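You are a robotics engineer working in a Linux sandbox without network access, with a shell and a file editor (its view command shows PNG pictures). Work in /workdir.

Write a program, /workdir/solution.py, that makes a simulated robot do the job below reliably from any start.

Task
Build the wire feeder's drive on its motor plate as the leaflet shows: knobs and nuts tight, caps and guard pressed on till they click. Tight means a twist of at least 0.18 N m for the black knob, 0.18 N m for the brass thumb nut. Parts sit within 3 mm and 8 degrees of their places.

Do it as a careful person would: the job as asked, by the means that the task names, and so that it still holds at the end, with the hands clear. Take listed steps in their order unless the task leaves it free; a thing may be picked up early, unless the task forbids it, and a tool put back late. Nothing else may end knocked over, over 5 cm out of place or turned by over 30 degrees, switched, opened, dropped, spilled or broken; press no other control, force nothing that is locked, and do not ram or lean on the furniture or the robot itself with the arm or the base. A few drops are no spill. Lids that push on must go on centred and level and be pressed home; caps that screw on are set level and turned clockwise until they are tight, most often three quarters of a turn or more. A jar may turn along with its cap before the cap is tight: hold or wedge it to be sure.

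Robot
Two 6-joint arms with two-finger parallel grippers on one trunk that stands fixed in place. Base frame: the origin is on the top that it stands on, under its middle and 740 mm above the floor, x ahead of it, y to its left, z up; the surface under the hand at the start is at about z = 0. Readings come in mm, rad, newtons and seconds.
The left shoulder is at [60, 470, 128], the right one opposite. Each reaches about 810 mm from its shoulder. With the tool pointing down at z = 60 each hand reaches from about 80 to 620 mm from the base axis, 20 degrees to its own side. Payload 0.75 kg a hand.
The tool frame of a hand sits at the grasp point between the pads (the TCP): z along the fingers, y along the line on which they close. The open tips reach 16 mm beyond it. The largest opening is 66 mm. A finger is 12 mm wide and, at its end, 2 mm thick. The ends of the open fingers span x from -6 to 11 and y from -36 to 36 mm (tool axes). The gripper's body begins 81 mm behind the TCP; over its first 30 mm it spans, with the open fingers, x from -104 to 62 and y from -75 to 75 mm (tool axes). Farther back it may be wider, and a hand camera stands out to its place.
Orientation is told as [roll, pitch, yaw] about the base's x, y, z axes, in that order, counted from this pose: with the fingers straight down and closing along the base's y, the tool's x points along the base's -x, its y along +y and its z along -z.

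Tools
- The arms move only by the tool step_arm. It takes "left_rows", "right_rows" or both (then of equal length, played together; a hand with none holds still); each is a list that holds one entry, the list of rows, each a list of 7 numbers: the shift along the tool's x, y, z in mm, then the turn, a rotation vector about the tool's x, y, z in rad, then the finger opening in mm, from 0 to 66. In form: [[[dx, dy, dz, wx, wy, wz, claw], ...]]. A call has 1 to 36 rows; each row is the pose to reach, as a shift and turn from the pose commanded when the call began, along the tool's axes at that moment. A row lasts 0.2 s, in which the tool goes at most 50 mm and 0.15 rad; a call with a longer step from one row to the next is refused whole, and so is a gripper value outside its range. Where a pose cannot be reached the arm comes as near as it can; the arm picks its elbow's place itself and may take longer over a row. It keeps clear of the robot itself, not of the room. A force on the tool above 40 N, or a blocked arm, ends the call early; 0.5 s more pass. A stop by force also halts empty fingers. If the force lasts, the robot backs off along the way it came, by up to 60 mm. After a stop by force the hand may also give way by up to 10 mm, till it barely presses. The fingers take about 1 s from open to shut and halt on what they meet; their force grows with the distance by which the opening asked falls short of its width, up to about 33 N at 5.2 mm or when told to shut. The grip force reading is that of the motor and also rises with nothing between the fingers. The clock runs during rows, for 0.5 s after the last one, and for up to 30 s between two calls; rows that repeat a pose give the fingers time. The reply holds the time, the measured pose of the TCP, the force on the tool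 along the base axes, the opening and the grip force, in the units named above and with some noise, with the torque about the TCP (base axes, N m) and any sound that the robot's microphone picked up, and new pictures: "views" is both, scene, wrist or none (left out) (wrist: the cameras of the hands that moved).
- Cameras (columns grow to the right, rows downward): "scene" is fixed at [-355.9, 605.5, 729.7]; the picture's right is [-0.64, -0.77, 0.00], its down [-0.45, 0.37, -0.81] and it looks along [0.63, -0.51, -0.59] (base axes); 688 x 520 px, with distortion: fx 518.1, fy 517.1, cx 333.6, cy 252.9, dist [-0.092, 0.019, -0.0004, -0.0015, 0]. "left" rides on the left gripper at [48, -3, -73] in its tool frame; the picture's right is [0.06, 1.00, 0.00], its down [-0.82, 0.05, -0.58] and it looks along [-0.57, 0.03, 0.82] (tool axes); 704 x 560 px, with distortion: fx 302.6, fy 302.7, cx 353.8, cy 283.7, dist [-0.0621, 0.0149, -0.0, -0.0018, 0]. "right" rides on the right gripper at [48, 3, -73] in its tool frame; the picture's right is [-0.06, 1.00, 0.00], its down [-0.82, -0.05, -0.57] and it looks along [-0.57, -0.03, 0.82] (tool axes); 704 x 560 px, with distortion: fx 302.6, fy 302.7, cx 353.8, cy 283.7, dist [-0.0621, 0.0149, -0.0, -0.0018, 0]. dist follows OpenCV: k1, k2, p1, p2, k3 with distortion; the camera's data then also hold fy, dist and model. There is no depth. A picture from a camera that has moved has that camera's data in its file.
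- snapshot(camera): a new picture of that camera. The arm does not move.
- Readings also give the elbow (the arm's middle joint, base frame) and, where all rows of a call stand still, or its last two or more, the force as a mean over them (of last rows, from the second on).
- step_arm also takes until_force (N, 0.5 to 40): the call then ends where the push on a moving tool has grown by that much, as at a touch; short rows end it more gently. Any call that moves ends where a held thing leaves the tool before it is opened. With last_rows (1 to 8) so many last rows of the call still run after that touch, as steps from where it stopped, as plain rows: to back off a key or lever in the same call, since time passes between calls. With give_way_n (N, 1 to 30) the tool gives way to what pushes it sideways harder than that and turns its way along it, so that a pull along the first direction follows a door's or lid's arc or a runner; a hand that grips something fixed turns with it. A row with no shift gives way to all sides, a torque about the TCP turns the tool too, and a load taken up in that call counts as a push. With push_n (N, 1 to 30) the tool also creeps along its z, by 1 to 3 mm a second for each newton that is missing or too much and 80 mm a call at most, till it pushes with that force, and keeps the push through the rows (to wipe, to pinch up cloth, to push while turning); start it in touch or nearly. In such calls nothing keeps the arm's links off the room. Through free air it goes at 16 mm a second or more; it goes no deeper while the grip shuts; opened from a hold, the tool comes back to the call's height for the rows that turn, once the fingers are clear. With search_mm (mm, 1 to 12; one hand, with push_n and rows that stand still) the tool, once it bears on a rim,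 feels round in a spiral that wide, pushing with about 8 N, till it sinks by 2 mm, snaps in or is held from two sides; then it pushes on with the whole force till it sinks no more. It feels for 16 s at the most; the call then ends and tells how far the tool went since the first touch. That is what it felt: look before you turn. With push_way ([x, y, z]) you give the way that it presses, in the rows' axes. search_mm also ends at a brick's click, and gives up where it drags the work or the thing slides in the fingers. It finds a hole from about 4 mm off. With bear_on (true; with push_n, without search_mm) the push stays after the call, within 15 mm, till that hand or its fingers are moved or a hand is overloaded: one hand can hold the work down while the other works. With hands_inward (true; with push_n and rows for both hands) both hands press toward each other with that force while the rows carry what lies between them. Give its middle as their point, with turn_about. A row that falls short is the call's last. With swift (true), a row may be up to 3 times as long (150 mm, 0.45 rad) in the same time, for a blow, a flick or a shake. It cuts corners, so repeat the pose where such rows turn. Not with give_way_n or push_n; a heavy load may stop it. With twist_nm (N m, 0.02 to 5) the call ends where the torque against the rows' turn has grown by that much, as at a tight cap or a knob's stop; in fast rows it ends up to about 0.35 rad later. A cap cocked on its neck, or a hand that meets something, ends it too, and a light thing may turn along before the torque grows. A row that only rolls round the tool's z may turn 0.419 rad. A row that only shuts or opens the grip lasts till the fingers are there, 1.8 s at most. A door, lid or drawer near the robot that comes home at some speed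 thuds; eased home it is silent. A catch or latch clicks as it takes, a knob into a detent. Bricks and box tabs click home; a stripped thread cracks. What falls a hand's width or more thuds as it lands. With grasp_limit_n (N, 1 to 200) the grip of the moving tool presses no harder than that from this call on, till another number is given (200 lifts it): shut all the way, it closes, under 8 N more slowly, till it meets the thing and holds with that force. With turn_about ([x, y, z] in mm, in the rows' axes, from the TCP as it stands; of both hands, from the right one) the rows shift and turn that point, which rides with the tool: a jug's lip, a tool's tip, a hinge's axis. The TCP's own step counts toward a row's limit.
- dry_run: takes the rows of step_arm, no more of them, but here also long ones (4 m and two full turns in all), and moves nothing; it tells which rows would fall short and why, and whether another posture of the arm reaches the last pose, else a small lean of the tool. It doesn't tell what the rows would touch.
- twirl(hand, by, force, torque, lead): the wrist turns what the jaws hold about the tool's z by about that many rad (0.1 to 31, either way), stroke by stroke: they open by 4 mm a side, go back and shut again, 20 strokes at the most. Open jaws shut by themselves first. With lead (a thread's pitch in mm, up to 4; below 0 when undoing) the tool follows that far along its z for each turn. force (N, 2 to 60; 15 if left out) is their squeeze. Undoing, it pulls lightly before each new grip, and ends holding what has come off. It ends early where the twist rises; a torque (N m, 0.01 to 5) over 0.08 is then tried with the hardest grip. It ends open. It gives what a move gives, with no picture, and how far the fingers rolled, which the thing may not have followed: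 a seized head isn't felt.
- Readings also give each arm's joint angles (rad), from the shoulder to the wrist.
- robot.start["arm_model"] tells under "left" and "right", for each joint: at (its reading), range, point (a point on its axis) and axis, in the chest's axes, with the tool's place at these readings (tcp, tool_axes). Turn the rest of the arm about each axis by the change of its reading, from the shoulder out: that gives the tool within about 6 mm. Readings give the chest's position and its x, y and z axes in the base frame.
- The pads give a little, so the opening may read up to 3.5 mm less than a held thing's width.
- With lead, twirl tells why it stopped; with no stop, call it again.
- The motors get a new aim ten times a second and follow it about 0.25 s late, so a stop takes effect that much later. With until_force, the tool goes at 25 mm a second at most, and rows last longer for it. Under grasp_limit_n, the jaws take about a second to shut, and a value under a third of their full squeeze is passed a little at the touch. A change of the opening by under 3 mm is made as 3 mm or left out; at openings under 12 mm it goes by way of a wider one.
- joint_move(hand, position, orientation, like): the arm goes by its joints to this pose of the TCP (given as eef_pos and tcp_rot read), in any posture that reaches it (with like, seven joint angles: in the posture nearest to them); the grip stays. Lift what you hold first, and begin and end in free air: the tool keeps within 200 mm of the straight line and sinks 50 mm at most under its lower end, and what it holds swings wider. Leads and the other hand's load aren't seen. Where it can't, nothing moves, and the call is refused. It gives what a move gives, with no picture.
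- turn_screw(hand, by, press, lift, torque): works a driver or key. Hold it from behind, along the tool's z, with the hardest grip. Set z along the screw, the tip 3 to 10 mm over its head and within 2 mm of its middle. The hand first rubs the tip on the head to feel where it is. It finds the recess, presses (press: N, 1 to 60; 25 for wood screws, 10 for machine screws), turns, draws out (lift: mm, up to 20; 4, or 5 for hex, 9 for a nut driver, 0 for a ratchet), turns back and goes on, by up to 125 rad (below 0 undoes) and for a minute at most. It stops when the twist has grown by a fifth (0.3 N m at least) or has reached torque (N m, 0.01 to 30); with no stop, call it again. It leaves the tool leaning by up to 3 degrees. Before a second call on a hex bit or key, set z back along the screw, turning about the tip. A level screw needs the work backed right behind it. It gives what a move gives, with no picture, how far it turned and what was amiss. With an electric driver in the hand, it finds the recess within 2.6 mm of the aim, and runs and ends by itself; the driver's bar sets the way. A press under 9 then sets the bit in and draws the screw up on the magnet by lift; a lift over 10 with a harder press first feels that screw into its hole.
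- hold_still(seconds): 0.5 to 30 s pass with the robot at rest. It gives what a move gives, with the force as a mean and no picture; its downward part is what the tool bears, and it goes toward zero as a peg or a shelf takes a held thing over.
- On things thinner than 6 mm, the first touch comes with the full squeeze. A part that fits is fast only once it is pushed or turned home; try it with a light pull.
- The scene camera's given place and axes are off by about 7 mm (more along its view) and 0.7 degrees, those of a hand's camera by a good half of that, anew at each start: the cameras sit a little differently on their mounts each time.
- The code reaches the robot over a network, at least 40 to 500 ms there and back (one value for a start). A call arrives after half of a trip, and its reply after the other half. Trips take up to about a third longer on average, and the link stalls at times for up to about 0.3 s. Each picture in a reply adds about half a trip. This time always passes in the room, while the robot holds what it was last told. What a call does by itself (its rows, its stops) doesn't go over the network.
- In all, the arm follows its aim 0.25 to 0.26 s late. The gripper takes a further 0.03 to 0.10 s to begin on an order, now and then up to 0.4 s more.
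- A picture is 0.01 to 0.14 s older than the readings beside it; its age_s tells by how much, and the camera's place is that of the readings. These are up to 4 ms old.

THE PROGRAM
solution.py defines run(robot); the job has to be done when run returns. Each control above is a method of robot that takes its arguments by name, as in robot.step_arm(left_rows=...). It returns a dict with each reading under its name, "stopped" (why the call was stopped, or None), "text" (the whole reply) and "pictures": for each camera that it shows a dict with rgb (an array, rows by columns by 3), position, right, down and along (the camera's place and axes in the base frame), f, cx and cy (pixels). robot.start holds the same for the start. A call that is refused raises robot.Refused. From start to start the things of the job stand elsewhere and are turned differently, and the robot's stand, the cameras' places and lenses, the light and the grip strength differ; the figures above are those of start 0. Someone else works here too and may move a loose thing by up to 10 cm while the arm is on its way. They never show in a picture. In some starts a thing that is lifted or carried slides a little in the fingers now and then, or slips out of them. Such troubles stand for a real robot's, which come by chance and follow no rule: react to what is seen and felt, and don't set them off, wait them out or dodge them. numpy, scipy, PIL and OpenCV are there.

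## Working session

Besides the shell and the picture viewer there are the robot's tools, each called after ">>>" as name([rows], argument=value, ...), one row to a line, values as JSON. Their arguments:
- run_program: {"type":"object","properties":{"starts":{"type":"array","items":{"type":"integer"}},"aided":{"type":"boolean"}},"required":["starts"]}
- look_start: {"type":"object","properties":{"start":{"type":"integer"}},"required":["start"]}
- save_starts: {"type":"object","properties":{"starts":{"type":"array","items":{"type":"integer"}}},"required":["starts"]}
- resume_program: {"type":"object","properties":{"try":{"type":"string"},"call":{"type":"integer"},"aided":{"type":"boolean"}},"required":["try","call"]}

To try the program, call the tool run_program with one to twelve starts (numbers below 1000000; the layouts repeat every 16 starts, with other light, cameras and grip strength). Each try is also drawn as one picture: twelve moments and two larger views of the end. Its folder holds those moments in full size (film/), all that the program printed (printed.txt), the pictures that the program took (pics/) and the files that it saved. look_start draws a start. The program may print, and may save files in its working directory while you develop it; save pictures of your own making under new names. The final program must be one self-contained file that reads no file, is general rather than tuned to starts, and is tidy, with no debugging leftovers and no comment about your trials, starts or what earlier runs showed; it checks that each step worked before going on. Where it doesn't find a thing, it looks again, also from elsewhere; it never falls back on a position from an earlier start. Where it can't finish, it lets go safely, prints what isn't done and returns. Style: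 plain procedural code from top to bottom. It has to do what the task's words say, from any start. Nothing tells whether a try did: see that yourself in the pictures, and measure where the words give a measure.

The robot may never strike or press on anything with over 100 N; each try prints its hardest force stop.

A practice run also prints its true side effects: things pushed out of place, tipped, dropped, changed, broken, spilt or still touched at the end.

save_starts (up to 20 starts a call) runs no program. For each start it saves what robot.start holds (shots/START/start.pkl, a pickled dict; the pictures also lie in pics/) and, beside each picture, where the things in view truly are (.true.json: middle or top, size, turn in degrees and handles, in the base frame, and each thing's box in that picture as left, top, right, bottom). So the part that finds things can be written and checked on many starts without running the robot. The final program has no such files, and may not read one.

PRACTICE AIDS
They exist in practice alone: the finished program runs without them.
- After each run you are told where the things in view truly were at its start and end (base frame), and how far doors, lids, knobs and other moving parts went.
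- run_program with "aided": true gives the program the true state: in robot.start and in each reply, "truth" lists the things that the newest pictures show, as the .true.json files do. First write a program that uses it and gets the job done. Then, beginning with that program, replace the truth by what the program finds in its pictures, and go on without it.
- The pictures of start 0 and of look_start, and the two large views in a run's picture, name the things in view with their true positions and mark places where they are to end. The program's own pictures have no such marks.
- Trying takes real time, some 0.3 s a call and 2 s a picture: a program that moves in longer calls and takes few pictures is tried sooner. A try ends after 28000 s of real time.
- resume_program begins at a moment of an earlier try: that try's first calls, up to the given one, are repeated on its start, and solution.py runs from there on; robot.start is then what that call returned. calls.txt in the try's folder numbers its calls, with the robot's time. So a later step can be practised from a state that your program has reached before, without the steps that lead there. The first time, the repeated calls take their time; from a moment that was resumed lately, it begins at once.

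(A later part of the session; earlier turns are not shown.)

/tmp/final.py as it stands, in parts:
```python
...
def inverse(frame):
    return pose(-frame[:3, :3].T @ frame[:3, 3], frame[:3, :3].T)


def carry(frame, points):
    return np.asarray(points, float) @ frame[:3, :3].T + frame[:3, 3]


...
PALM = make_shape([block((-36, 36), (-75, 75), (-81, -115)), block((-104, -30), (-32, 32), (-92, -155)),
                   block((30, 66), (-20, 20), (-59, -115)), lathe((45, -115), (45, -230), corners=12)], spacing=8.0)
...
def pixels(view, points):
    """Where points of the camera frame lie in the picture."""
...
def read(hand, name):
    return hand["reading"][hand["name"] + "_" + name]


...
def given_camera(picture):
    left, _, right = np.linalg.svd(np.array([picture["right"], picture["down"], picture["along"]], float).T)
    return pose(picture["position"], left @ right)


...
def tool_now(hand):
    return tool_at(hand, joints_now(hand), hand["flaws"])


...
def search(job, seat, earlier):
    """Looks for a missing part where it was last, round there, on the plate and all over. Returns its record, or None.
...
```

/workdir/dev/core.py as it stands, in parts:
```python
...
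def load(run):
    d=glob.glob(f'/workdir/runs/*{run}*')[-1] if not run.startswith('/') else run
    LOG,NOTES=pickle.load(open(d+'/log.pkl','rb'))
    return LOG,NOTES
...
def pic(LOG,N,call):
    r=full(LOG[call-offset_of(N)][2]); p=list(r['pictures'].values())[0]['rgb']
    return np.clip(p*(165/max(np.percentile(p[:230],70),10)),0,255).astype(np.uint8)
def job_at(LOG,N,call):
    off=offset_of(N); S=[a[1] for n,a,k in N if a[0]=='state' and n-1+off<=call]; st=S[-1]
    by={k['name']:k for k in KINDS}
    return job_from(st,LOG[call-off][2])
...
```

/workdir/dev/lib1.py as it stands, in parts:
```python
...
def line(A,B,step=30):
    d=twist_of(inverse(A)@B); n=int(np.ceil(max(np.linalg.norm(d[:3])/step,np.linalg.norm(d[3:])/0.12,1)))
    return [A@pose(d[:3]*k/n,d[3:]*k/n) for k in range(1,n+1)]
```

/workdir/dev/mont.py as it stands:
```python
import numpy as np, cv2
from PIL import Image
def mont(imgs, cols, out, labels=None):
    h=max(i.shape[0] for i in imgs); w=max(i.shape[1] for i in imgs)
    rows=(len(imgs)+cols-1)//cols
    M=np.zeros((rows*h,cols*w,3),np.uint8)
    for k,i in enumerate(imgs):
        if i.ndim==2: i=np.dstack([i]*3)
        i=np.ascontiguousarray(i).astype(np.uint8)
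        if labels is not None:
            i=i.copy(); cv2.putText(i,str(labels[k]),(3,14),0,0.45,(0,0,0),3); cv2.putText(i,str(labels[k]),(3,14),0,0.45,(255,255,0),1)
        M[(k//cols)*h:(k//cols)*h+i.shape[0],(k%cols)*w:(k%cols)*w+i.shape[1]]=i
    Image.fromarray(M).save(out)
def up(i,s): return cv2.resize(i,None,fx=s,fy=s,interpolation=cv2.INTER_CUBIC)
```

View /workdir/runs/036_start143/film.png

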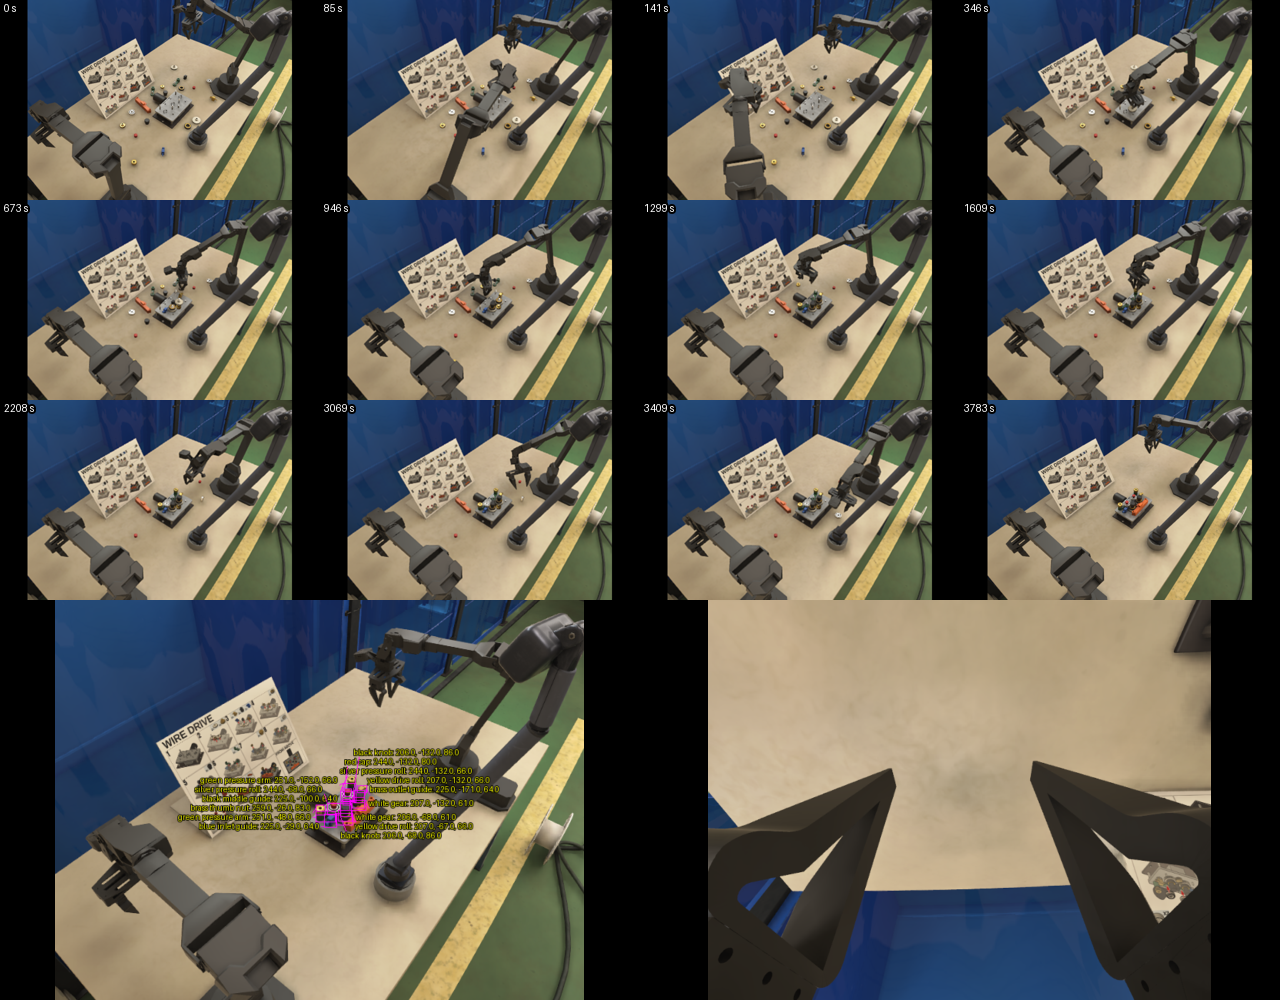

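```bash
cd /workdir/dev; cat > t10.py <<'E'
from core import *
LOG,N=load('036_start143')
ims=[pic(LOG,N,c) for c in (864,868,871,819,816,764)]
cv2.imwrite('/workdir/pics/t.png',cv2.resize(np.vstack([np.hstack(ims[:3]),np.hstack(ims[3:])])[...,::-1],None,fx=0.8,fy=0.8,interpolation=cv2.INTER_AREA))
E
python3 t10.py; sed -n 1,75p ../src/55_find.py
```

```text
# ---------------------------------------------------------------- finding the leaflet and the loose parts

def fixtures(job):
    """All that stands on the table but the loose parts, as (shape, pose)."""
    things = [(MAST, np.eye(4)), (PLATE, job["plate"])]
    things += [(STAND, flat(*hand["shoulder"][:2])) for hand in job["hands"].values()]
    things += [(part["kind"]["shape"], job["plate"] @ part["place"]) for part in job["mounted"]]
    return things + ([] if job["leaflet"] is None else [(LEAFLET, job["leaflet"])])


def limbs(job, looker):
    """The arms as they stand, but for the hand that looks, as (shape, pose)."""
    things = []
    for hand in job["hands"].values():
        tool = tool_now(hand)
        things += arm_bodies(hand, joints_now(hand))
        if hand is not looker:
            things += [(PALM, tool), *((FINGER, place) for place in finger_places(tool, OPEN))]
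        if hand["held"]:
            things.append((hand["held"]["kind"]["shape"], tool @ hand["held"]["place"]))
    return things


def study(job, view):
    """Adds to the view which pixels show the open table, and their colours."""
    view["camera"] = camera_of(view)
    back = inverse(view["camera"])
    view["blockers"] = fingers_in(view, 2.0) + [(shape, back @ place, 2.5) for shape, place in
                                                fixtures(job) + (view.get("limbs") or limbs(job, view["hand"]))]
    view["free"] = ~hidden_pixels(view, view["blockers"])
    view["tints"] = tints(view, view["free"])
    view["shares"] = colour_shares(view["tints"], view["free"])
    return view


def spot_leaflet(job, views):
    """The pose behind the plate at which the leaflet agrees best with all these views, or None."""
    def fit(view, place, reaches):
        seen = inverse(camera_of(view)) @ place
        seen, support, _ = fit_shape(view, LEAFLET, seen, [10, 10, 2, .005, .005, .03], reaches, fingers_in(view, 3.0))
        return flat(*(camera_of(view) @ seen)[:2, 3], 0, yaw_of(camera_of(view) @ seen)), support

    x, places = job["plate"][0, 3] + 270, []
    for view in sorted(views, key=lambda view: -camera_of(view)[0, 2])[:2]:
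        camera = camera_of(view)
        for y in np.arange(-240, 241, 80):
            tries = [shift_shape(view, LEAFLET, inverse(camera) @ flat(x, y, 0, yaw), lattice(108, 42, 0, 6),
                                 fingers_in(view, 3.0), 3.0) for yaw in np.arange(-0.3, 0.31, 0.03)]
            places.append(fit(view, camera @ max(tries, key=lambda found: found[1])[0], (6, 4, 3, 2))[0])
    supports = [sorted(fit(view, place, (6, 4, 2))[1] for view in views) for place in places]
    best = np.argmax(np.sum(supports, 1))
    return places[best] if supports[best][-1] > 0.45 else None


def silhouette(view, kind, place):
    """Pixels spread over the part (camera frame) and over a ring round it, with the colour due there or 'ring'."""
    coats = sorted(kind["solids"], key=lambda solid: -np.linalg.norm(carry(place, solid[0].mean(0))))
    coats += kind["coats"] if inverse(place)[2, 3] > kind["height"] else ()
    outlines = [pixels(view, carry(place, corners)) for corners, _ in coats]
    spots = np.vstack(outlines)
    step = np.sqrt(np.prod(np.ptp(spots, axis=0)) / 900)
    corner = spots.min(0) - 5 * step
    canvas = np.zeros((np.ptp(spots, axis=0)[::-1] / step + 11).astype(int), np.uint8)
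    names = ["ring", *dict.fromkeys(colour for _, colour in coats)]
    for outline, (_, colour) in zip(outlines, coats):
        hull = cv2.convexHull(np.round(16 * (outline - corner) / step).astype(np.int32))
        cv2.fillConvexPoly(canvas, hull, names.index(colour), shift=4)
    gap = cv2.distanceTransform((canvas == 0).astype(np.uint8), cv2.DIST_L2, 3)
    masks = [(gap > 0.9) & (gap < 4.1)] + [canvas == number for number in range(1, len(names))]
    return {name: corner + step * np.argwhere(mask)[::2, ::-1] for name, mask in zip(names, masks)}


def match_colours(view, kind, place, shifts):
```

View /workdir/pics/t.png

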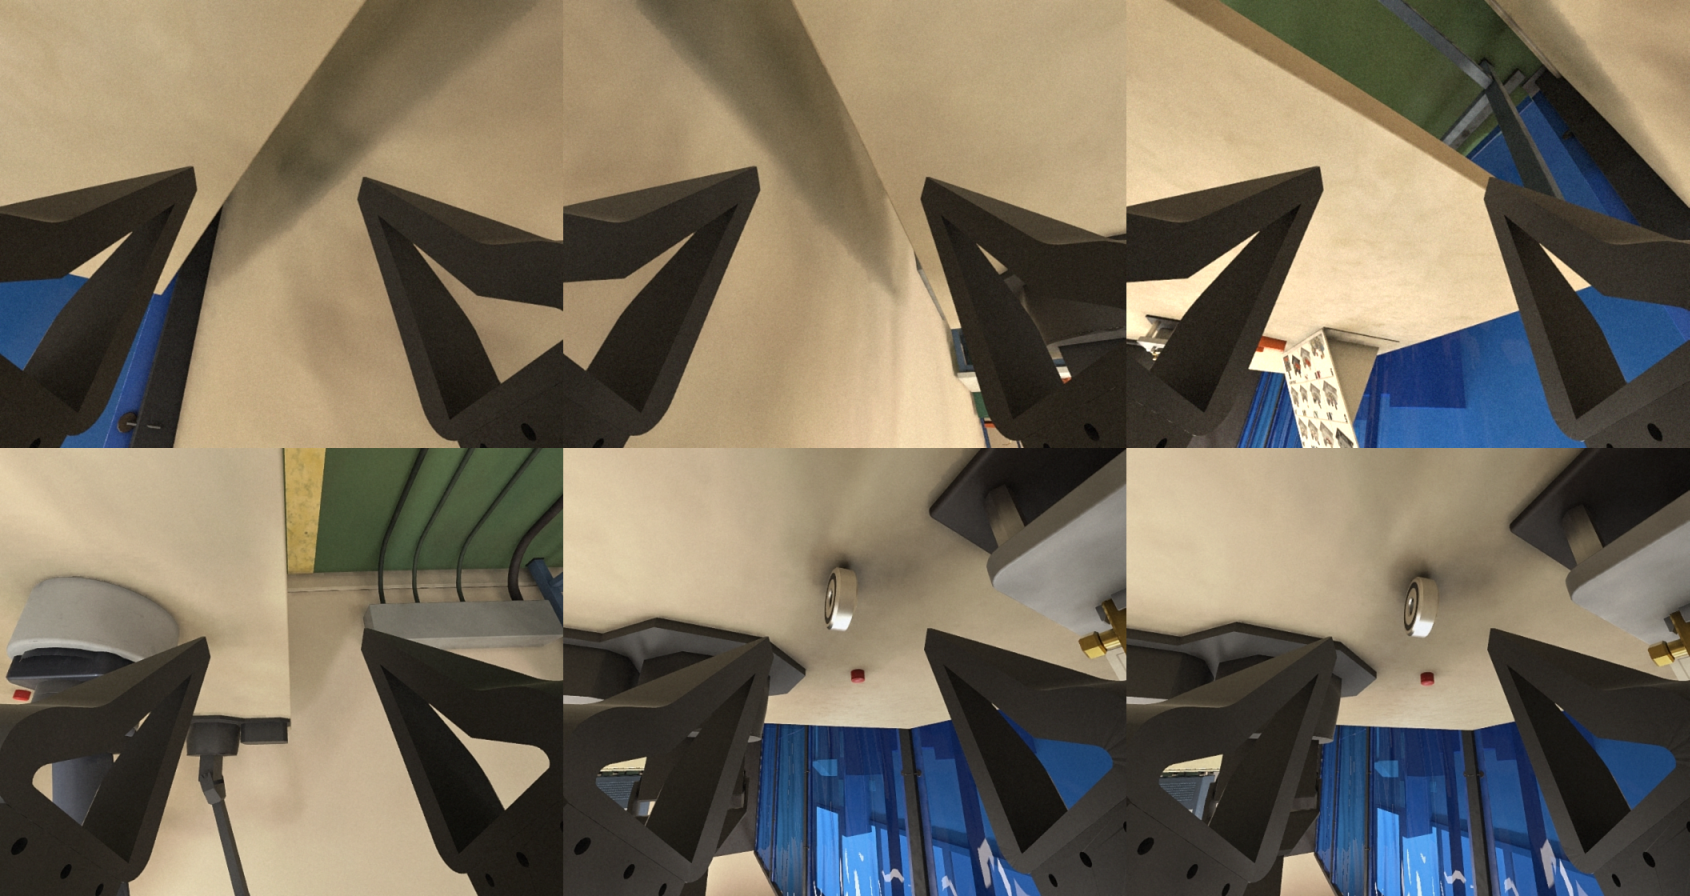

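```bash
cd /workdir/dev; ls ../shots | tr '\n' ' '; cat > t14.py <<'E'
from core import *
LOG,N=load('036_start143'); job=job_at(LOG,N,860); hand=job['hands']['left']
for c in (863,865,867,869,870,993,997):
    hand['reading']=LOG[c][2]; t=tool_now(hand); print(c,t[:3,3],t[:3,2],carry(t,PALM['corners'])[:,1].max(), read(hand,'elbow'))
ims=[];P=[]
for s in range(16):
    d=[x for x in glob.glob('/workdir/shots/*') if int(x.split('/')[-1])%16==s][0]
    st=pickle.load(open(d+'/start.pkl','rb')); p=st['pictures']['scene']
    cam=given_camera(p)
    xs,ys=np.meshgrid(np.arange(900,-300,-4.),np.arange(900,-900,-4.),indexing='ij')
    g=np.dstack([xs,ys,0*xs]); sp=pixels(p,carry(inverse(cam),g))
    im=cv2.remap(p['rgb'],sp[...,0].astype('f'),sp[...,1].astype('f'),cv2.INTER_LINEAR)
    for y in (600,-600,700,-700): cv2.line(im,((900-y)//4,0),((900-y)//4,300),(255,0,0),1)
    for x in (-100,0,700): cv2.line(im,(0,(900-x)//4),(450,(900-x)//4),(255,0,0),1)
    ims.append(im)
    for f in glob.glob(d+'/pics/*.true.json'):
        J=json.load(open(f)); J=J if isinstance(J,list) else J.get('things',J)
        for t in J:
            if 'middle' in t and 'plate' not in t['name'] and 'leaflet' not in t['name']: P.append(t['middle'])
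P=np.array(P); print(P.min(0),P.max(0))
cv2.imwrite('/workdir/pics/t.png',np.vstack([np.hstack(ims[i:i+4]) for i in range(0,16,4)])[...,::-1])
E
python3 t14.py; grep -h "stray" ../runs/03*/said.txt | python3 -c "
import sys,re
for l in sys.stdin:
    m=re.search(r'\[\((\d+), \(?([\d.]+)\)?, \(?(-?[\d.]+)',l)
    if m and float(m.group(3))<1.0: print(l[:110].replace('  ',' '))
" | sort -k3,3 | cut -c1-90 | head -70
```

```text
0 1 10 11 12 13 14 15 2 3 4 5 6 7 8 9 863 [368.93 635.3   86.93] [ 0.25  0.15 -0.96] 705.1949097497782 [90.0, 484.9, 432.0]
865 [391.73 657.25  89.76] [ 0.01 -0.28 -0.96] 764.7690797154727 [168.0, 549.1, 403.0]
867 [407.53 638.01  89.23] [-0.26  0.15 -0.95] 707.5893997348129 [196.0, 517.0, 397.9]
869 [406.12 626.08  96.  ] [-0.2  -0.01 -0.98] 736.9000479942604 [187.1, 521.9, 400.8]
870 [376.86 663.73  84.34] [ 0.13 -0.25 -0.96] 765.6165038325558 [145.1, 541.0, 413.1]
993 [392.75 655.16  88.69] [ 0.   -0.29 -0.96] 765.4338942614211 [169.9, 549.8, 402.2]
997 [406.27 626.14  95.64] [-0.21 -0.01 -0.98] 735.0383977173166 [188.0, 522.1, 401.2]
[151]  stray black middle guide [141.31 -73.25 17.71] [(56, (0.72), (0.86), (1.58)), (57, 
[175]  stray black middle guide [119.91 100.96 14.1 ] [(1, (0.83), (0.84), (1.75)), (1, (0
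[238]  stray black knob [457.82 104.29 12.16] [(90, (0.77), (0.8), (1.57)), (91, (0.77), (
[262]  stray black knob [139.7 133.54 14.08] [(0, (0.88), (0.89), (1.85)), (0, (0.88), (0.
[304]  stray black knob [140.99 101.53 14.15] [(1, (0.85), (0.86), (1.79)), (1, (0.85), (0
[355]  stray black knob [246.15 114.51 14.18] [(0, (0.86), (0.91), (1.85)), (0, (0.86), (0
[119]  stray brass pinion [316.46 237.74 10.72] [(118, (0.67), (0.66), (1.32)), (118, (0.6
[124]  stray brass pinion [464.62 446.39  9.85] [(1, (0.65), (0.64), (1.36)), (3, (0.64), 
[135]  stray brass pinion [154.87 82.04 10.75] [(0, (0.76), (0.71), (1.54)), (0, (0.76), (
[146]  stray brass pinion [100.97 199.86 11.37] [(0, (0.7), (0.68), (1.46)), (0, (0.7), (0
[1957]  stray brass thumb nut [ 329.3 -350.48  8.94] [(4, (0.56), (0.53)), (33, (0.55), (0
[197]  stray brass outlet guide [ 542.74 -189.38  8.61] [(88, (0.76), (0.61), (1.37)), (88
[1993]  stray brass thumb nut [346.44 370.62  5.49] [(72, (0.58), (0.3)), (3, (0.55), (0.2
[206]  stray brass outlet guide [ 284.27 -307.59  8.21] [(89, (0.74), (0.66), (1.41)), (89
[219]  stray brass outlet guide [100.96 -79.93 13.84] [(1, (0.73), (0.73), (1.54)), (1, (0
[2313]  stray brass thumb nut [310.38 20.93 78.18] [(1, (0.61), (0.97)), (177, (0.63), (0.
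[235]  stray brass outlet guide [117.96  3.63 12.85] [(2, (0.78), (0.64), (1.5)), (2, (0.7
[2374]  stray brass thumb nut [310.66 21.42 78.5 ] [(2, (0.58), (0.97)), (111, (0.52), (0.
[2381]  stray brass thumb nut [ 327.89 -351.32  6.9 ] [(18, (0.64), (0.55)), (3, (0.54), (
[2417]  stray brass thumb nut [346.14 369.35  7.29] [(62, (0.58), (0.22)), (1, (0.54), (0.
[241]  stray brass outlet guide [ 308.11 -204.59  14.76] [(0, (0.76), (0.73), (1.57)), (0,
[263]  stray brass outlet guide [355.33 -80.31  7.25] [(90, (0.79), (0.69), (1.48)), (90, 
[2713]  stray brass thumb nut [309.63 21.69 84.5 ] [(177, (0.66), (0.93)), (177, (0.66), (
[2781]  stray brass thumb nut [ 328.34 -352.11  9.75] [(8, (0.63), (0.6)), (38, (0.59), (0
[2819]  stray brass thumb nut [342.81 370.13  7.71] [(6, (0.61), (0.33)), (68, (0.61), (0.
[281]  stray brass outlet guide [ 286.27 -246.61  6.27] [(91, (0.78), (0.66), (1.44)), (88
[2841]  stray brass thumb nut [ 328.87 -351.34  9.08] [(1, (0.55), (0.45)), (75, (0.44), (
[2856]  stray brass thumb nut [ 328.33 -351.02  5.83] [(5, (0.64), (0.07)), (48, (0.58), (
[2877]  stray brass thumb nut [310.29 21.16 78.35] [(0, (0.59), (0.91)), (89, (0.49), (0.7
[2901]  stray brass thumb nut [310.17 21.25 79.55] [(3, (0.58), (0.93)), (174, (0.65), (0.
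[2909]  stray brass thumb nut [ 329.32 -351.65  9.17] [(3, (0.55), (0.44)), (71, (0.47), (
[2946]  stray brass thumb nut [342.79 366.02  6.67] [(66, (0.56), (0.21)), (1, (0.56), (0.
[305]  stray brass outlet guide [142.57 -17.66 14.06] [(1, (0.74), (0.67), (1.5)), (1, (0.
[3259]  stray brass thumb nut [309.55 20.47 83.81] [(177, (0.62), (0.62)), (165, (0.55), (
[3273]  stray brass thumb nut [308.69 22.44 78.94] [(1, (0.63), (0.86)), (26, (0.58), (0.7
[3330]  stray brass thumb nut [ 328.48 -351.98  9.57] [(8, (0.63), (0.61)), (30, (0.59), (
[3361]  stray brass thumb nut [309.07 21.49 78.11] [(1, (0.61), (0.97)), (4, (0.56), (0.93
[3368]  stray brass thumb nut [342.46 370.23  7.75] [(2, (0.54), (0.21)), (60, (0.52), (0.
[3392]  stray brass thumb nut [ 329.21 -351.55  8.79] [(3, (0.56), (0.53)), (160, (0.44), 
[3407]  stray brass thumb nut [ 328.11 -355.63  2.71] [(40, (0.66), (0.06)), (54, (0.56), 
[3429]  stray brass thumb nut [308.85 21.89 79.76] [(2, (0.58), (0.88)), (106, (0.5), (0.7
[3454]  stray brass thumb nut [308.52 22.09 77.92] [(2, (0.61), (0.98)), (178, (0.66), (0.
[3462]  stray brass thumb nut [ 329.41 -351.69  9.25] [(4, (0.56), (0.51)), (77, (0.49), (
[3498]  stray brass thumb nut [347.01 365.43  2.41] [(56, (0.76), (0.3)), (6, (0.59), (0.2
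[518]  stray brass thumb nut [143.3  -2.69 10.95] [(0, (0.81), (0.82), (1.71)), (0, (0.81)
[522]  stray brass thumb nut [ 268.08 -215.3   9.17] [(1, (0.73), (0.86), (1.67)), (1, (0.
[536]  stray brass thumb nut [433.77 20.  13.52] [(58, (0.84), (0.78), (1.61)), (57, (0.83
[539]  stray brass thumb nut [ 302.52 -298.63  14.38] [(93, (0.74), (0.62), (1.36)), (92, 
[541]  stray brass thumb nut [ 71.25 -316.76  9.85] [(0, (0.79), (0.81), (1.68)), (0, (0.7
[560]  stray brass thumb nut [143.61 101.46 10.6 ] [(1, (0.8), (0.8), (1.68)), (1, (0.8), 
[562]  stray brass thumb nut [143.68 -38.44  8.91] [(1, (0.9), (0.78), (1.77)), (1, (0.9),
[573]  stray brass thumb nut [ 71.25 -317.06  9.38] [(1, (0.82), (0.81), (1.71)), (0, (0.8
[588]  stray brass thumb nut [121.5  -2.2  9.53] [(1, (0.82), (0.87), (1.78)), (1, (0.82),
[599]  stray brass thumb nut [265.31 -56.98 85.47] [(36, (0.27), (-0.14)), (100, (0.27), (
[669]  stray brass thumb nut [313.09 24.7  86.02] [(1, (0.64), (0.83), (1.55)), (1, (0.64)
[414]  stray green pressure arm [ 103.65 -315.4  15.53] [(1, (0.48), (0.8), (1.36)), (1, (
[466]  stray green pressure arm [ 490.08 -244.42  15.05] [(1, (0.65), (0.76), (1.5)), (1, 
[519]  stray green pressure arm [120.86 -22.28 15.35] [(0, (0.67), (0.8), (1.56)), (0, (0.
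[729]  stray orange gear guard [ 393.45 -291.08  16.98] [(1, (0.09), (0.73), (0.74)), (0, 
[753]  stray orange gear guard [ 423.82 -153.39  19.14] [(18, (0.46), (0.39), (0.84)), (26
[774]  stray orange gear guard [ 239.09 -217.9  16.8 ] [(1, (0.58), (0.67), (1.33)), (1, (
[778]  stray orange gear guard [ 74.4 -65.91 14.48] [(91, (0.53), (0.74), (1.28)), (95, (0
[803]  stray orange gear guard [119.27 -76.94 17.97] [(1, (0.54), (0.69), (1.3)), (1, (0.5
[838]  stray orange gear guard [ 234.99 -228.32  17.42] [(0, (0.49), (0.66), (1.23)), (53,
[576]  stray red cap [297.39 41.08  6.57] [(0, (0.74), (0.94), (1.76)), (180, (0.76), (0.6
[649]  stray red cap [ -1.29 251.54  7.06] [(1, (0.7), (0.93), (1.71)), (2, (0.71), (0.91)
[659]  stray red cap [137.8  90.87  6.49] [(0, (0.69), (0.9), (1.68)), (0, (0.69), (0.91),
[1027]  stray silver pressure roll [166.42 237.18  5.56] [(0, (0.56), (0.72), (1.28)), (0,
[1045]  stray silver pressure roll [166.73 237.76  5.11] [(0, (0.36), (0.76), (1.11)), (4,
[1058]  stray silver pressure roll [166.24 237.51  5.78] [(0, (0.43), (0.75), (1.18)), (27Traceback (most recent call last):
  File "/workdir/dev/t14.py", line 20, in <module>
    P=np.array(P); print(P.min(0),P.max(0))
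                         ~~~~~^^^
    return umr_minimum(a, axis, None, out, keepdims, initial, where)
ValueError: zero-size array to reduction operation minimum which has no identity
```

View /workdir/pics/t.png

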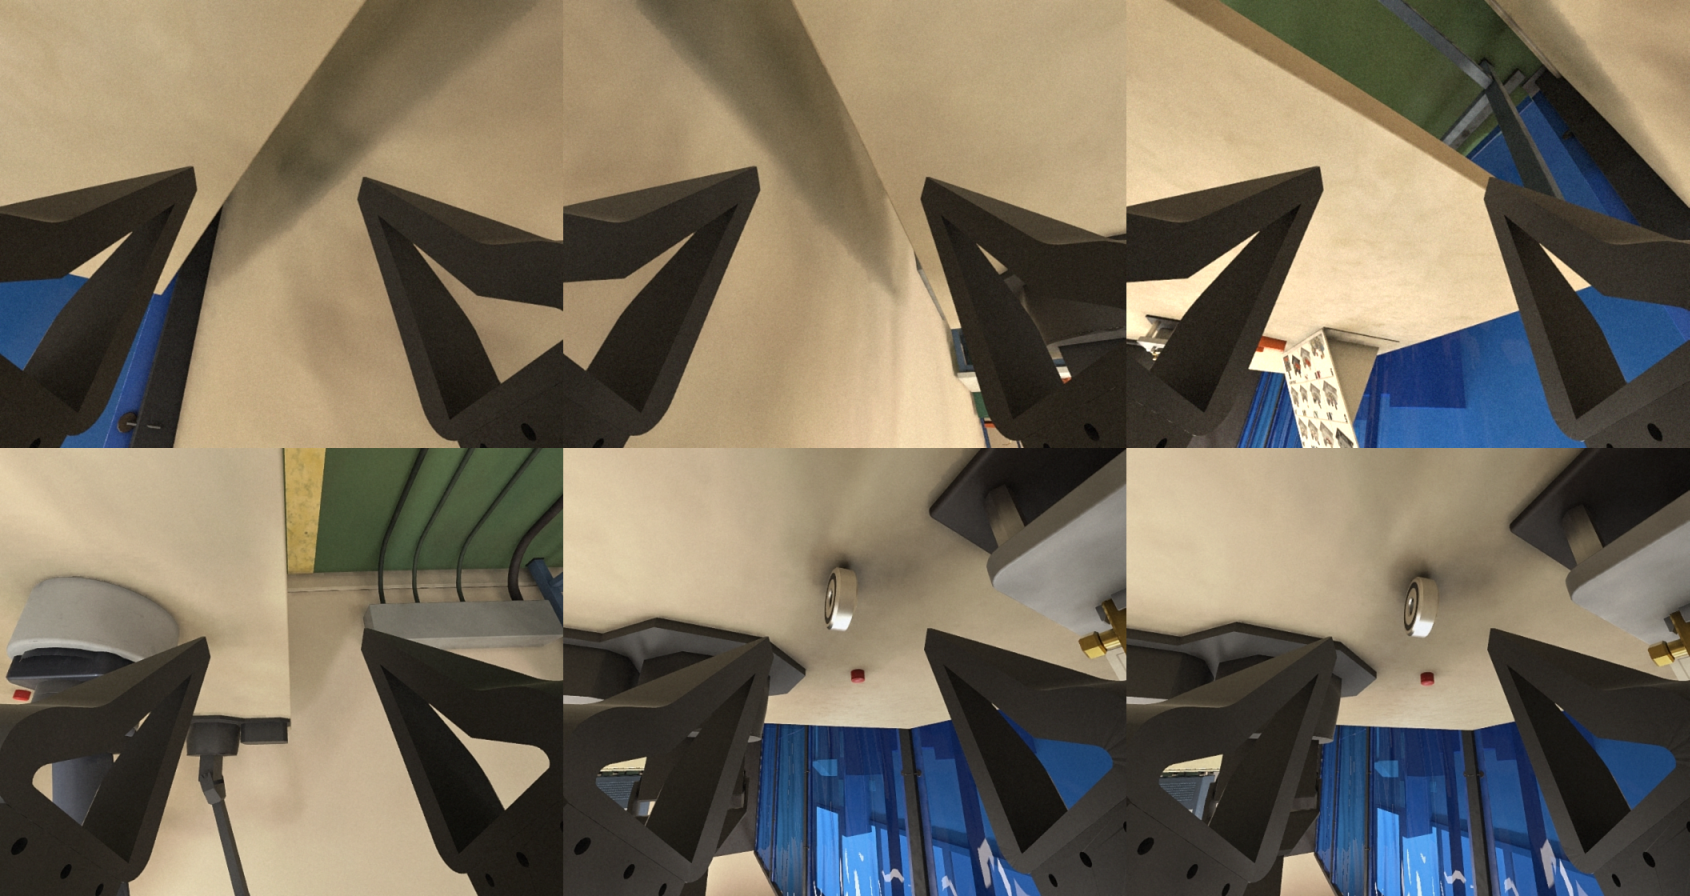

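```bash
cd /workdir/dev; sed -i '/true.json/,/P=np.array/d; /^LOG,N/d; /^for c in (863/,+1d' t14.py; python3 t14.py; grep -h "stray silver" ../runs/03[2356]*/said.txt | sed -E 's/[()]//g; s/ +/ /g' | cut -c1-85 | head -60
```

```text
[541] stray silver pressure roll [168.35 236.8 5.66] [0, 0.46, 0.73, 1.28, 9, 0.49, 0
[499] stray silver pressure roll [333.45 59.08 -0.53] [45, 0.26, 0.6, 0.45, 71, 0.23,
[516] stray silver pressure roll [49.23 5.21 16.16] [76, 0.2, 0.56, 0.67, 76, 0.2, 0.
[547] stray silver pressure roll [35.22 41.9 13.76] [53, 0.13, 0.33, 0.37, 84, 0.16, 
[564] stray silver pressure roll [39.21 26.63 11.06] [78, 0.16, 0.35, 0.36, 48, 0.19,
[596] stray silver pressure roll [323.32 66.04 14.9 ] [62, 0.16, 0.44, 0.49, 62, 0.17
[622] stray silver pressure roll [442.53 333.2 6.26] [0, 0.48, 0.8, 1.36, 18, 0.53, 0
[617] stray silver pressure roll [ 439.56 -401.89 6.82] [0, 0.36, 0.76, 1.2, 24, 0.38
[627] stray silver pressure roll [ 439.25 -401.86 7.1 ] [0, 0.1, 0.73, 0.91, 23, 0.08
[495] stray silver pressure roll [202.38 194.24 7.16] [0, 0.61, 0.8, 1.49, 6, 0.61, 0
[514] stray silver pressure roll [311.82 -92.35 13.46] [90, 0.24, 0.37, 0.46, 89, 0.2
[540] stray silver pressure roll [ 175.61 -461.42 6.14] [1, 0.15, 0.84, 1.02, 24, 0.2
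[611] stray silver pressure roll [ 297.06 -361.15 5.5 ] [0, 0.64, 0.78, 1.5, 3, 0.63,
[491] stray silver pressure roll [413.63 384.37 6.26] [0, 0.79, 1.45, 5, 0.64, 1.32, 
[488] stray silver pressure roll [178.3 178.53 6.69] [0, 0.81, 1.46, 5, 0.65, 1.26, 4
[499] stray silver pressure roll [391.81 55.25 7.14] [1, 0.77, 1.51, 0, 0.77, 1.51, 5
[573] stray silver pressure roll [ 82.06 -159. 6.6 ] [0, 0.79, 1.41, 6, 0.61, 1.14, 2
[485] stray silver pressure roll [340.76 78.35 6.31] [0, 0.77, 1.36, 4, 0.7, 1.29, 4,
[635] stray silver pressure roll [ 294.19 -322.46 5.23] [1, 0.77, 1.55, 0, 0.78, 1.54
[657] stray silver pressure roll [ 176.02 -461.81 6.03] [0, 0.86, 1.04, 4, 0.76, 0.93
[732] stray silver pressure roll [ 274.61 -319.96 6.25] [0, 0.79, 1.36, 0, 0.79, 1.36
[751] stray silver pressure roll [ 297.79 -124.69 62.76] [40, 0.48, 0.51, 41, 0.33, 0
[764] stray silver pressure roll [ 125.54 -275.18 17.56] [90, 0.73, 0.68, 88, 0.67, 0
[801] stray silver pressure roll [ 127.94 -273.5 17.97] [69, 0.39, 0.56, 66, 0.36, 0.
[816] stray silver pressure roll [ 125.59 -275.33 18.46] [88, 0.76, 0.65, 88, 0.75, 0
[871] stray silver pressure roll [407.23 660.94 2.11] [6, 0.11, 0.01, 46, 0.12, -0.78
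[882] stray silver pressure roll [ 124.68 -275.12 18.19] [90, 0.79, 0.76, 88, 0.69, 0
[896] stray silver pressure roll [ 125.47 -275.3 18.58] [89, 0.74, 0.71, 90, 0.74, 0.
[916] stray silver pressure roll [ 125.23 -275. 18.63] [90, 0.75, 0.74, 86, 0.66, 0.6
[924] stray silver pressure roll [ 125.92 -275.05 17.9 ] [89, 0.73, 0.65, 90, 0.66, 0
[950] stray silver pressure roll [ 125.39 -275.35 18.55] [88, 0.72, 0.71, 90, 0.74, 0
[989] stray silver pressure roll [ 326.44 -103.8 8.07] [5, 0.32, 0.32, 37, 0.41, 0.27
[999] stray silver pressure roll [409.43 660.91 2.67] [2, 0.1, 0.05, 45, 0.12, -0.74,
[1028] stray silver pressure roll [ 81.31 -158.86 6.53] [0, 0.78, 1.26, 4, 0.64, 1.08
```

View /workdir/pics/t.png

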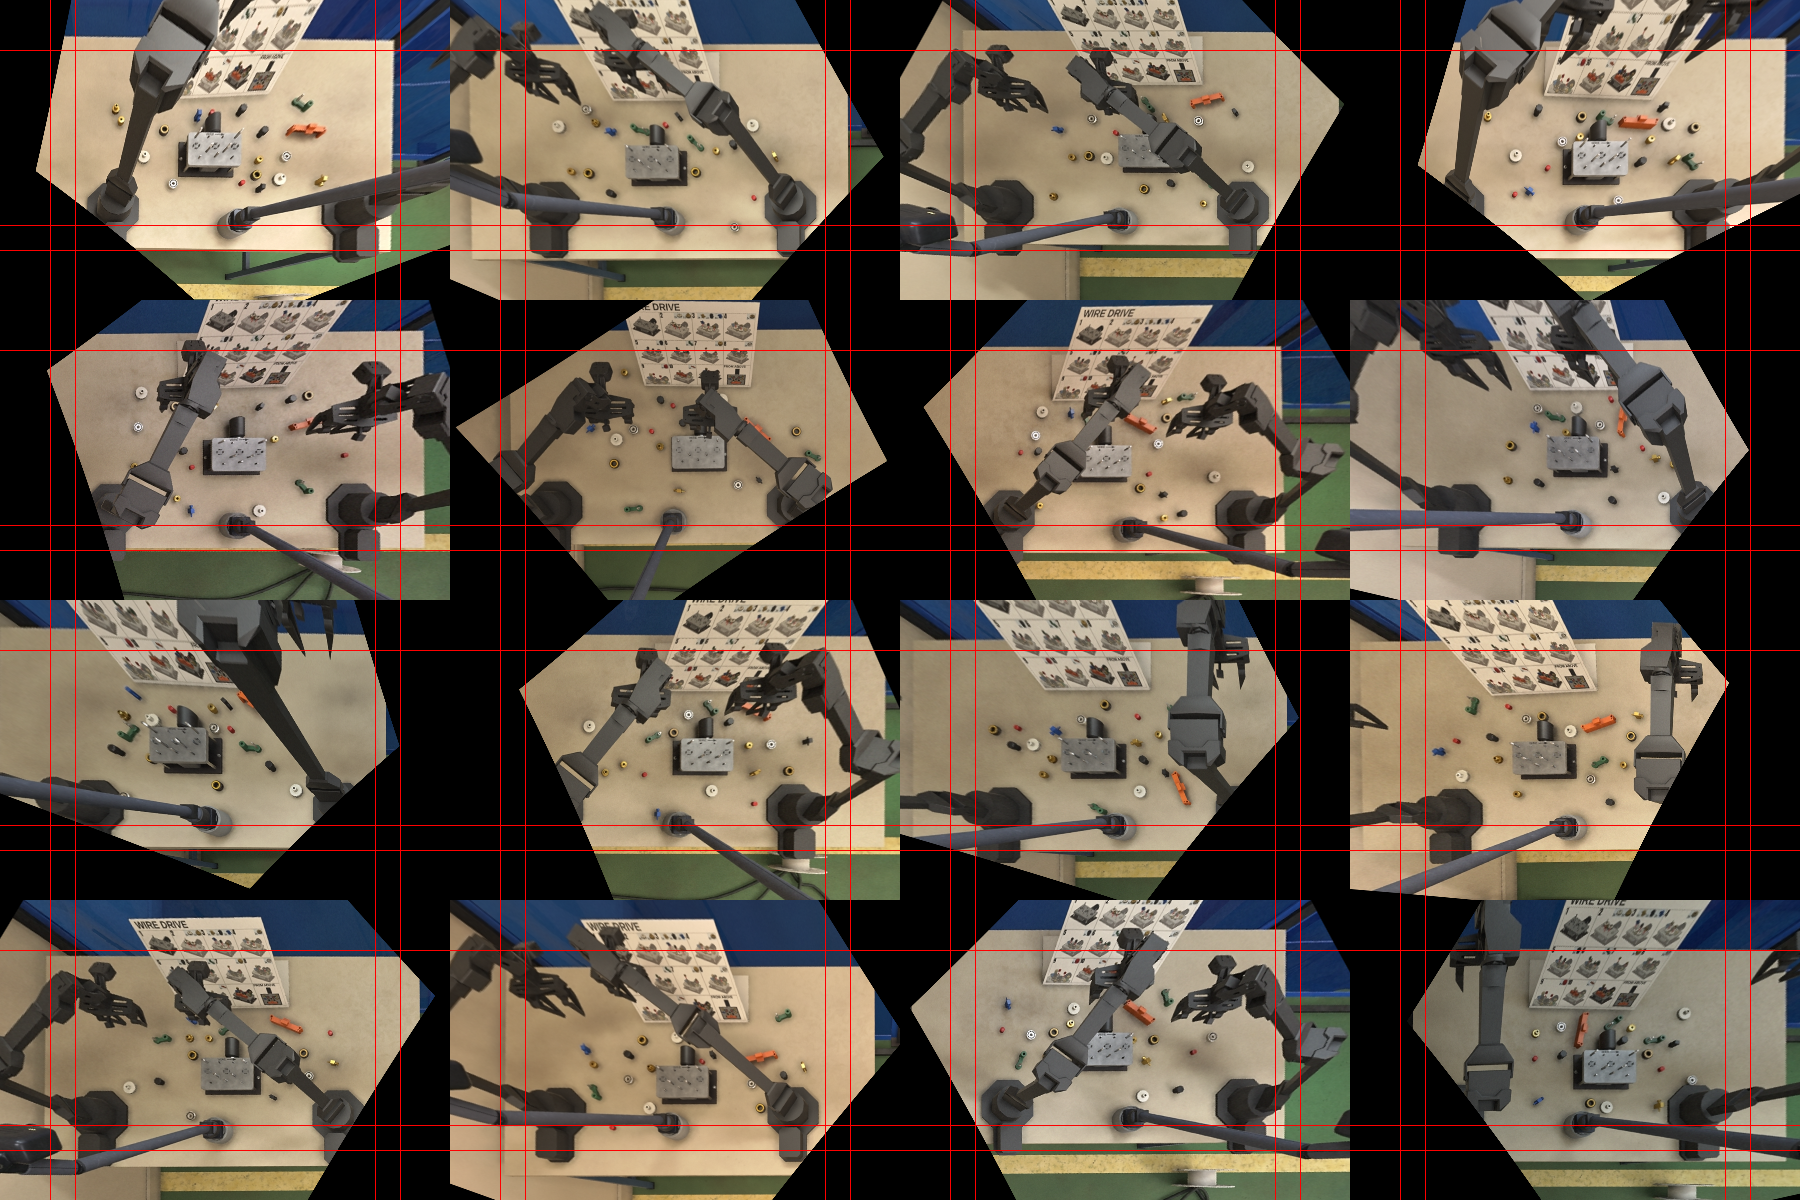

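```bash
cd /workdir; sed -n '/^def make_shape/,$p' src/10_geometry.py; grep -n "def hidden_pixels" -A26 src/45_colours.py; sed -n '/^STATIONS/,$p' src/55_find.py; sed -n 1,12p src/10_geometry.py
```

```text
def make_shape(solids, marks=(), hidden=(), spacing=1.5):
    """The edge points and the bodies of a shape.

    solids: convex point sets; marks: closed outlines on upper faces or, below z = 0, underneath;
    hidden: solids that block the view and take room, but whose edges aren't looked for.
    """
    bodies, edges = [], []
    for number, corners in enumerate([*solids, *hidden]):
        hull = ConvexHull(corners)
        middle = (corners.min(0) + corners.max(0)) / 2
        bodies.append(dict(planes=np.unique(hull.equations.round(5), axis=0), corners=corners[hull.vertices],
                           middle=middle, radius=np.linalg.norm(corners - middle, axis=1).max()))
        if number >= len(solids):
            continue
        face, side = np.nonzero(hull.neighbors > np.arange(len(hull.neighbors))[:, None])
        first, second = hull.equations[face, :3], hull.equations[hull.neighbors[face, side], :3]
        real = (first * second).sum(1) < 0.9999
        ends = [corners[hull.simplices[face, (side + k) % 3]][real] for k in (1, 2)]
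        points, tangents, line = along_lines(*ends, spacing)
        edges.append((points, tangents, first[real][line], second[real][line], np.zeros(len(line), bool)))
    for mark in marks:
        points, tangents, line = along_lines(mark, np.roll(mark, 1, 0), spacing)
        up = np.tile((0.0, 0.0, 1.0 if mark[0, 2] >= 0 else -1.0), (len(line), 1))
        edges.append((points, tangents, up, up, np.ones(len(line), bool)))
    return gather_shape(edges, bodies)


def gather_shape(edges, bodies):
    corners = np.vstack([body["corners"] for body in bodies])
    return dict(zip(("points", "tangents", "first", "second", "painted"), map(np.concatenate, zip(*edges))),
                bodies=bodies, corners=corners, radius=np.linalg.norm(corners, axis=1).max())


def join_shapes(things):
    """One shape made of these (shape, pose)."""
    edges, bodies = [], []
    for shape, place in things:
        turned = [shape[name] @ place[:3, :3].T for name in ("tangents", "first", "second")]
        edges.append((carry(place, shape["points"]), *turned, shape["painted"]))
        bodies += [dict(body, planes=body["planes"] @ inverse(place), corners=carry(place, body["corners"]),
                        middle=carry(place, body["middle"])) for body in shape["bodies"]]
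    return gather_shape(edges, bodies)


def gap_to(shape, points, enough):
    """About how near the points come to the shape; below 0 one is inside."""
    points = points[(points ** 2).sum(1) < (shape["radius"] + max(enough, 0)) ** 2]
    for body in shape["bodies"] if len(points) else ():
        near = points[((points - body["middle"]) ** 2).sum(1) < (body["radius"] + max(enough, 0)) ** 2]
        if len(near):
            enough = min(enough, (near @ body["planes"][:, :3].T + body["planes"][:, 3]).max(1).min())
    return enough


def clearance(movers, things, enough):
    """The least gap between two lists of (shape, pose), or enough if it is wider."""
    for shape, place in movers:
        for other, spot in things:
            if np.linalg.norm(place[:3, 3] - spot[:3, 3]) < shape["radius"] + other["radius"] + enough:
                relative = inverse(spot) @ place
                enough = gap_to(other, carry(relative, shape["points"]), enough)
                enough = gap_to(shape, carry(inverse(relative), other["points"][::3]), enough)
    return enough


def crosses(shape, origins, ways, near, far, margin=0.0):
    """Which of the lines origin + s * way, near < s < far, pass through the shape, grown by margin."""
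    hit = np.zeros(len(origins), bool)
    for body in shape["bodies"]:
        offsets = body["middle"] - origins
        gaps = (offsets ** 2).sum(1) - (offsets * ways).sum(1) ** 2
        index = np.nonzero(~hit & (gaps < (body["radius"] + abs(margin)) ** 2))[0]
        if len(index) == 0:
            continue
        normals = body["planes"][:, :3].T
        slope = ways[index] @ normals + 1e-9
        reach = (margin - body["planes"][:, 3] - origins[index] @ normals) / slope
        enter = np.maximum(np.where(slope < 0, reach, -1e9).max(1), near)
        leave = np.minimum(np.where(slope > 0, reach, 1e9).min(1), np.broadcast_to(far, len(hit))[index])
        hit[index] = enter < leave
    return hit


def blocked(points, blockers):
    """Which points (camera frame) are hidden by the blockers: (shape, pose in the camera frame, margin)."""
    hidden = np.zeros(len(points), bool)
    for shape, place, margin in blockers:
        back = inverse(place)
        local = carry(back, points)
        ways = back[:3, 3] - local
        hidden |= crosses(shape, local, unit(ways), 0.3, np.linalg.norm(ways, axis=1), margin)
    return hidden
19:def hidden_pixels(view, blockers, depth=3000.0, step=4):
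20-    """A mask of the pixels that these blockers cover, as far as they are nearer than that depth."""
21-    height, width = view["rgb"].shape[:2]
22-    grid = np.stack(np.meshgrid(np.arange(step / 2, width, step), np.arange(step / 2, height, step)), -1)
23-    mask = blocked(depth * rays(view, grid), blockers).reshape(grid.shape[:2]).astype(np.uint8)
24-    return cv2.resize(255 * mask, (width, height)) > 60
25-
26-
27-def tints(view, free):
28-    """Lightness, redness and blueness of each pixel (logarithms), counted from the table's colour at that place."""
29-    image = np.log(cv2.GaussianBlur(view["rgb"].astype(np.float32) * view["gain"], (0, 0), 0.8) + 12)
30-    tint = np.dstack([image.mean(2), image[..., 0] - image[..., 1], image[..., 2] - image[..., 1]])
31-    height, width = free.shape
32-    y, x = np.mgrid[-1:1:height * 1j, -1:1:width * 1j].astype(np.float32)
33-    terms = np.dstack([np.ones_like(x), x, y, x * x, x * y, y * y])
34-    values, places = tint[::5, ::5][free[::5, ::5]], terms[::5, ::5][free[::5, ::5]]
35-    warm = (values[:, 2] < -0.08) & (values[:, 1] > 0) & (values[:, 0] > 4.3)
36-    fitted = np.zeros((6, 3))
37-    fitted[0] = np.median(values[warm] if warm.sum() > 100 else values, 0)
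38-    for limit in (2.0, 1.5, 1.0, 1.0):
39-        alike = (np.abs(values - places @ fitted) < limit * np.array([0.15, 0.035, 0.045])).all(1)
40-        fitted += np.linalg.solve(places[alike].T @ places[alike] + 3 * np.eye(6),
41-                                  places[alike].T @ (values - places @ fitted)[alike])
42-    return tint - terms @ fitted.astype(np.float32)
43-
44-
45-def colour_shares(tint, free):
STATIONS = ((260, 60, 270, 0, -0.75), (380, 290, 300, 0, -0.25), (260, 300, 310, 0, 0), (100, 270, 310, 0, 0.12))
OTHER_STATIONS = ((420, 120, 220, 0, -0.3), (230, 40, 200, -1.2, 0), (160, 200, 200, -1.5, -0.1), (330, 500, 230, 0, 0),
                  (470, 420, 220, 0, -0.3))
FRONT_STATIONS = ((240, 130, 300, -0.3, -0.85), (250, 230, 300, -0.5, -0.7))


def survey(job, stations):
    """Yields pictures of the table, taken by each hand from these (x, y, z, yaw, pitch) on its own side."""
    for hand in job["hands"].values():
        clear_way(job, hand)
        hand["claw"] = OPEN
        for x, y, z, yaw, pitch in stations:
            travel(job, hand, upright(x, y * hand["side"], z, yaw * hand["side"], pitch))
            yield dict(look(hand), limbs=limbs(job, hand))
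"""Builds the wire feeder's drive on its motor plate, in the order of the leaflet.

Shapes of the plate, the parts and the fingers are fitted to the edges and colours in the hand cameras' pictures.
Views of the plate first show where the hands truly are. Then each part is picked, lined up with its seat by eye,
put in by feel, screwed or pressed fast and checked. A part that has slipped or been moved is searched for and taken again.
"""
import cv2
import numpy as np
from scipy.optimize import least_squares
from scipy.spatial import ConvexHull
from scipy.spatial.transform import Rotation
```

```bash
cd /workdir; sed -n '/^def fit_loose/,/^STATIONS/p' src/55_find.py
```

```text
def fit_loose(view, kind, place):
    """Fits a part that rests on the table to the edges; gives a record of it with the merit of the fit.

    Bright metal mirrors the table's colour, so very clear edges make up for a poor match of the colours.
    """
    back = inverse(view["camera"])
    scale = view["f"] / np.linalg.norm(carry(back, place[:3, 3]))
    reaches = np.maximum(np.array([2.5, 2.0, 1.2, 0.8, 0.6]) * scale, 1.5)
    doubt = [4, 4, 1.5, .008, .008, 0.15 if kind["period"] else 0.001]
    starts = [back @ place]
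    if kind is GUARD:
        starts += [starts[0] @ pose((0, along, 0)) for along in (-12, -8, -4, 4, 8, 12)]
    seen, support, _ = max((fit_shape(view, kind["shape"], start, doubt, reaches, view["blockers"]) for start in starts),
                           key=lambda fit: fit[1])
    place, colour, shown = match_colours(view, kind, view["camera"] @ seen, np.zeros((1, 3)))
    merit = max(colour, support - 0.2) * (0.4 + support)
    return dict(kind=kind, place=place, merit=merit, support=support, shown=shown, clarity=shown ** 3 * scale)


def superfluous(job, part):
    """Whether all the parts of this one's kind are accounted for elsewhere, and better."""
    worse = [other for other in job["loose"] if other["kind"] is part["kind"]
             and (other["merit"] < part["merit"] or same_spot(part, other))]
    return surplus(job, part["kind"]) >= len(worse)


def spot_parts(job, view, expected):
    """The loose parts that the view shows; expected are (kind, pose) at which to look in any case."""
    found = [fit_loose(view, kind, place) for kind, place in expected]
    for kind in KINDS:
        shifts = lattice(0.3 * kind["size"], 0.3 * kind["size"], 0, kind["size"] / 30)
        for peak in colour_peaks(view, kind):
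            yaws = np.arange(0, kind["period"], np.radians(10)) if kind["period"] else [0.0]
            tries = [match_colours(view, kind, flat(*peak, yaw) @ pose(-kind["middle"] * (1, 1, 0)), shifts)
                     for yaw in yaws]
            tries.sort(key=lambda entry: -entry[1])
            other_way = [entry for entry in tries if abs(yaw_of(inverse(tries[0][0]) @ entry[0])) > 2]
            for place, colour, shown in tries[:1] + other_way[:kind["period"] > 4]:
                if colour > (0.28 if kind is PRESSURE_ROLL else 0.4) and shown > 0.4:
                    found.append(fit_loose(view, kind, place))
    found = [part for number, part in enumerate(found)
             if part["merit"] > 0.4 and part["shown"] > (0.4 if number < len(expected) else 0.55)]
    parts = []
    for part in sorted(found, key=lambda part: 0.3 * superfluous(job, part) - part["merit"]):
        if not any(same_spot(part, other) for other in parts):
            parts.append(part)
    return parts


def middle_of(part):
    return carry(part["place"], part["kind"]["middle"])


def same_spot(part, other):
    """Whether two records claim the same room on the table."""
    offset = middle_of(part) - middle_of(other)
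    return (any((np.abs(offset @ one["place"][:3, :3]) < one["kind"]["half"] + 4)[:2].all() for one in (part, other))
            or clearance(*([(one["kind"]["shape"], one["place"])] for one in (part, other)), 0.0) < -3)


def take_stock(job, view):
    """Brings the list of loose parts up to date with this view. Returns the parts that it shows."""
    back, expected, gone = inverse(study(job, view)["camera"]), [], []
    for part in job["loose"]:
        seen = carry(back, middle_of(part))
        if on_table(part["place"]) and in_frame(view, pixels(view, seen)) and 0 < seen[2] < np.linalg.norm(seen) < 420:
            place, colour, shown = match_colours(view, part["kind"], part["place"], lattice(8, 8, 0, 2))
            expected += [(part["kind"], place), (part["kind"], part["place"])] * int(colour > 0.2 and shown > 0.4)
            gone += [part] * int(shown > 0.9 and (colour < 0.2 or view["f"] / np.linalg.norm(seen) > part["clarity"]))
    found, kept = spot_parts(job, view, expected), []
    for part in job["loose"]:
        rivals = [other["clarity"] for other in found if same_spot(part, other)]
        if part["clarity"] > 1.5 * max(rivals) if rivals else not any(part is other for other in gone):
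            kept.append(part)
    job["loose"] = kept + [part for part in found if not any(same_spot(part, other) for other in kept)]
    return found


STATIONS = ((260, 60, 270, 0, -0.75), (380, 290, 300, 0, -0.25), (260, 300, 310, 0, 0), (100, 270, 310, 0, 0.12))
```

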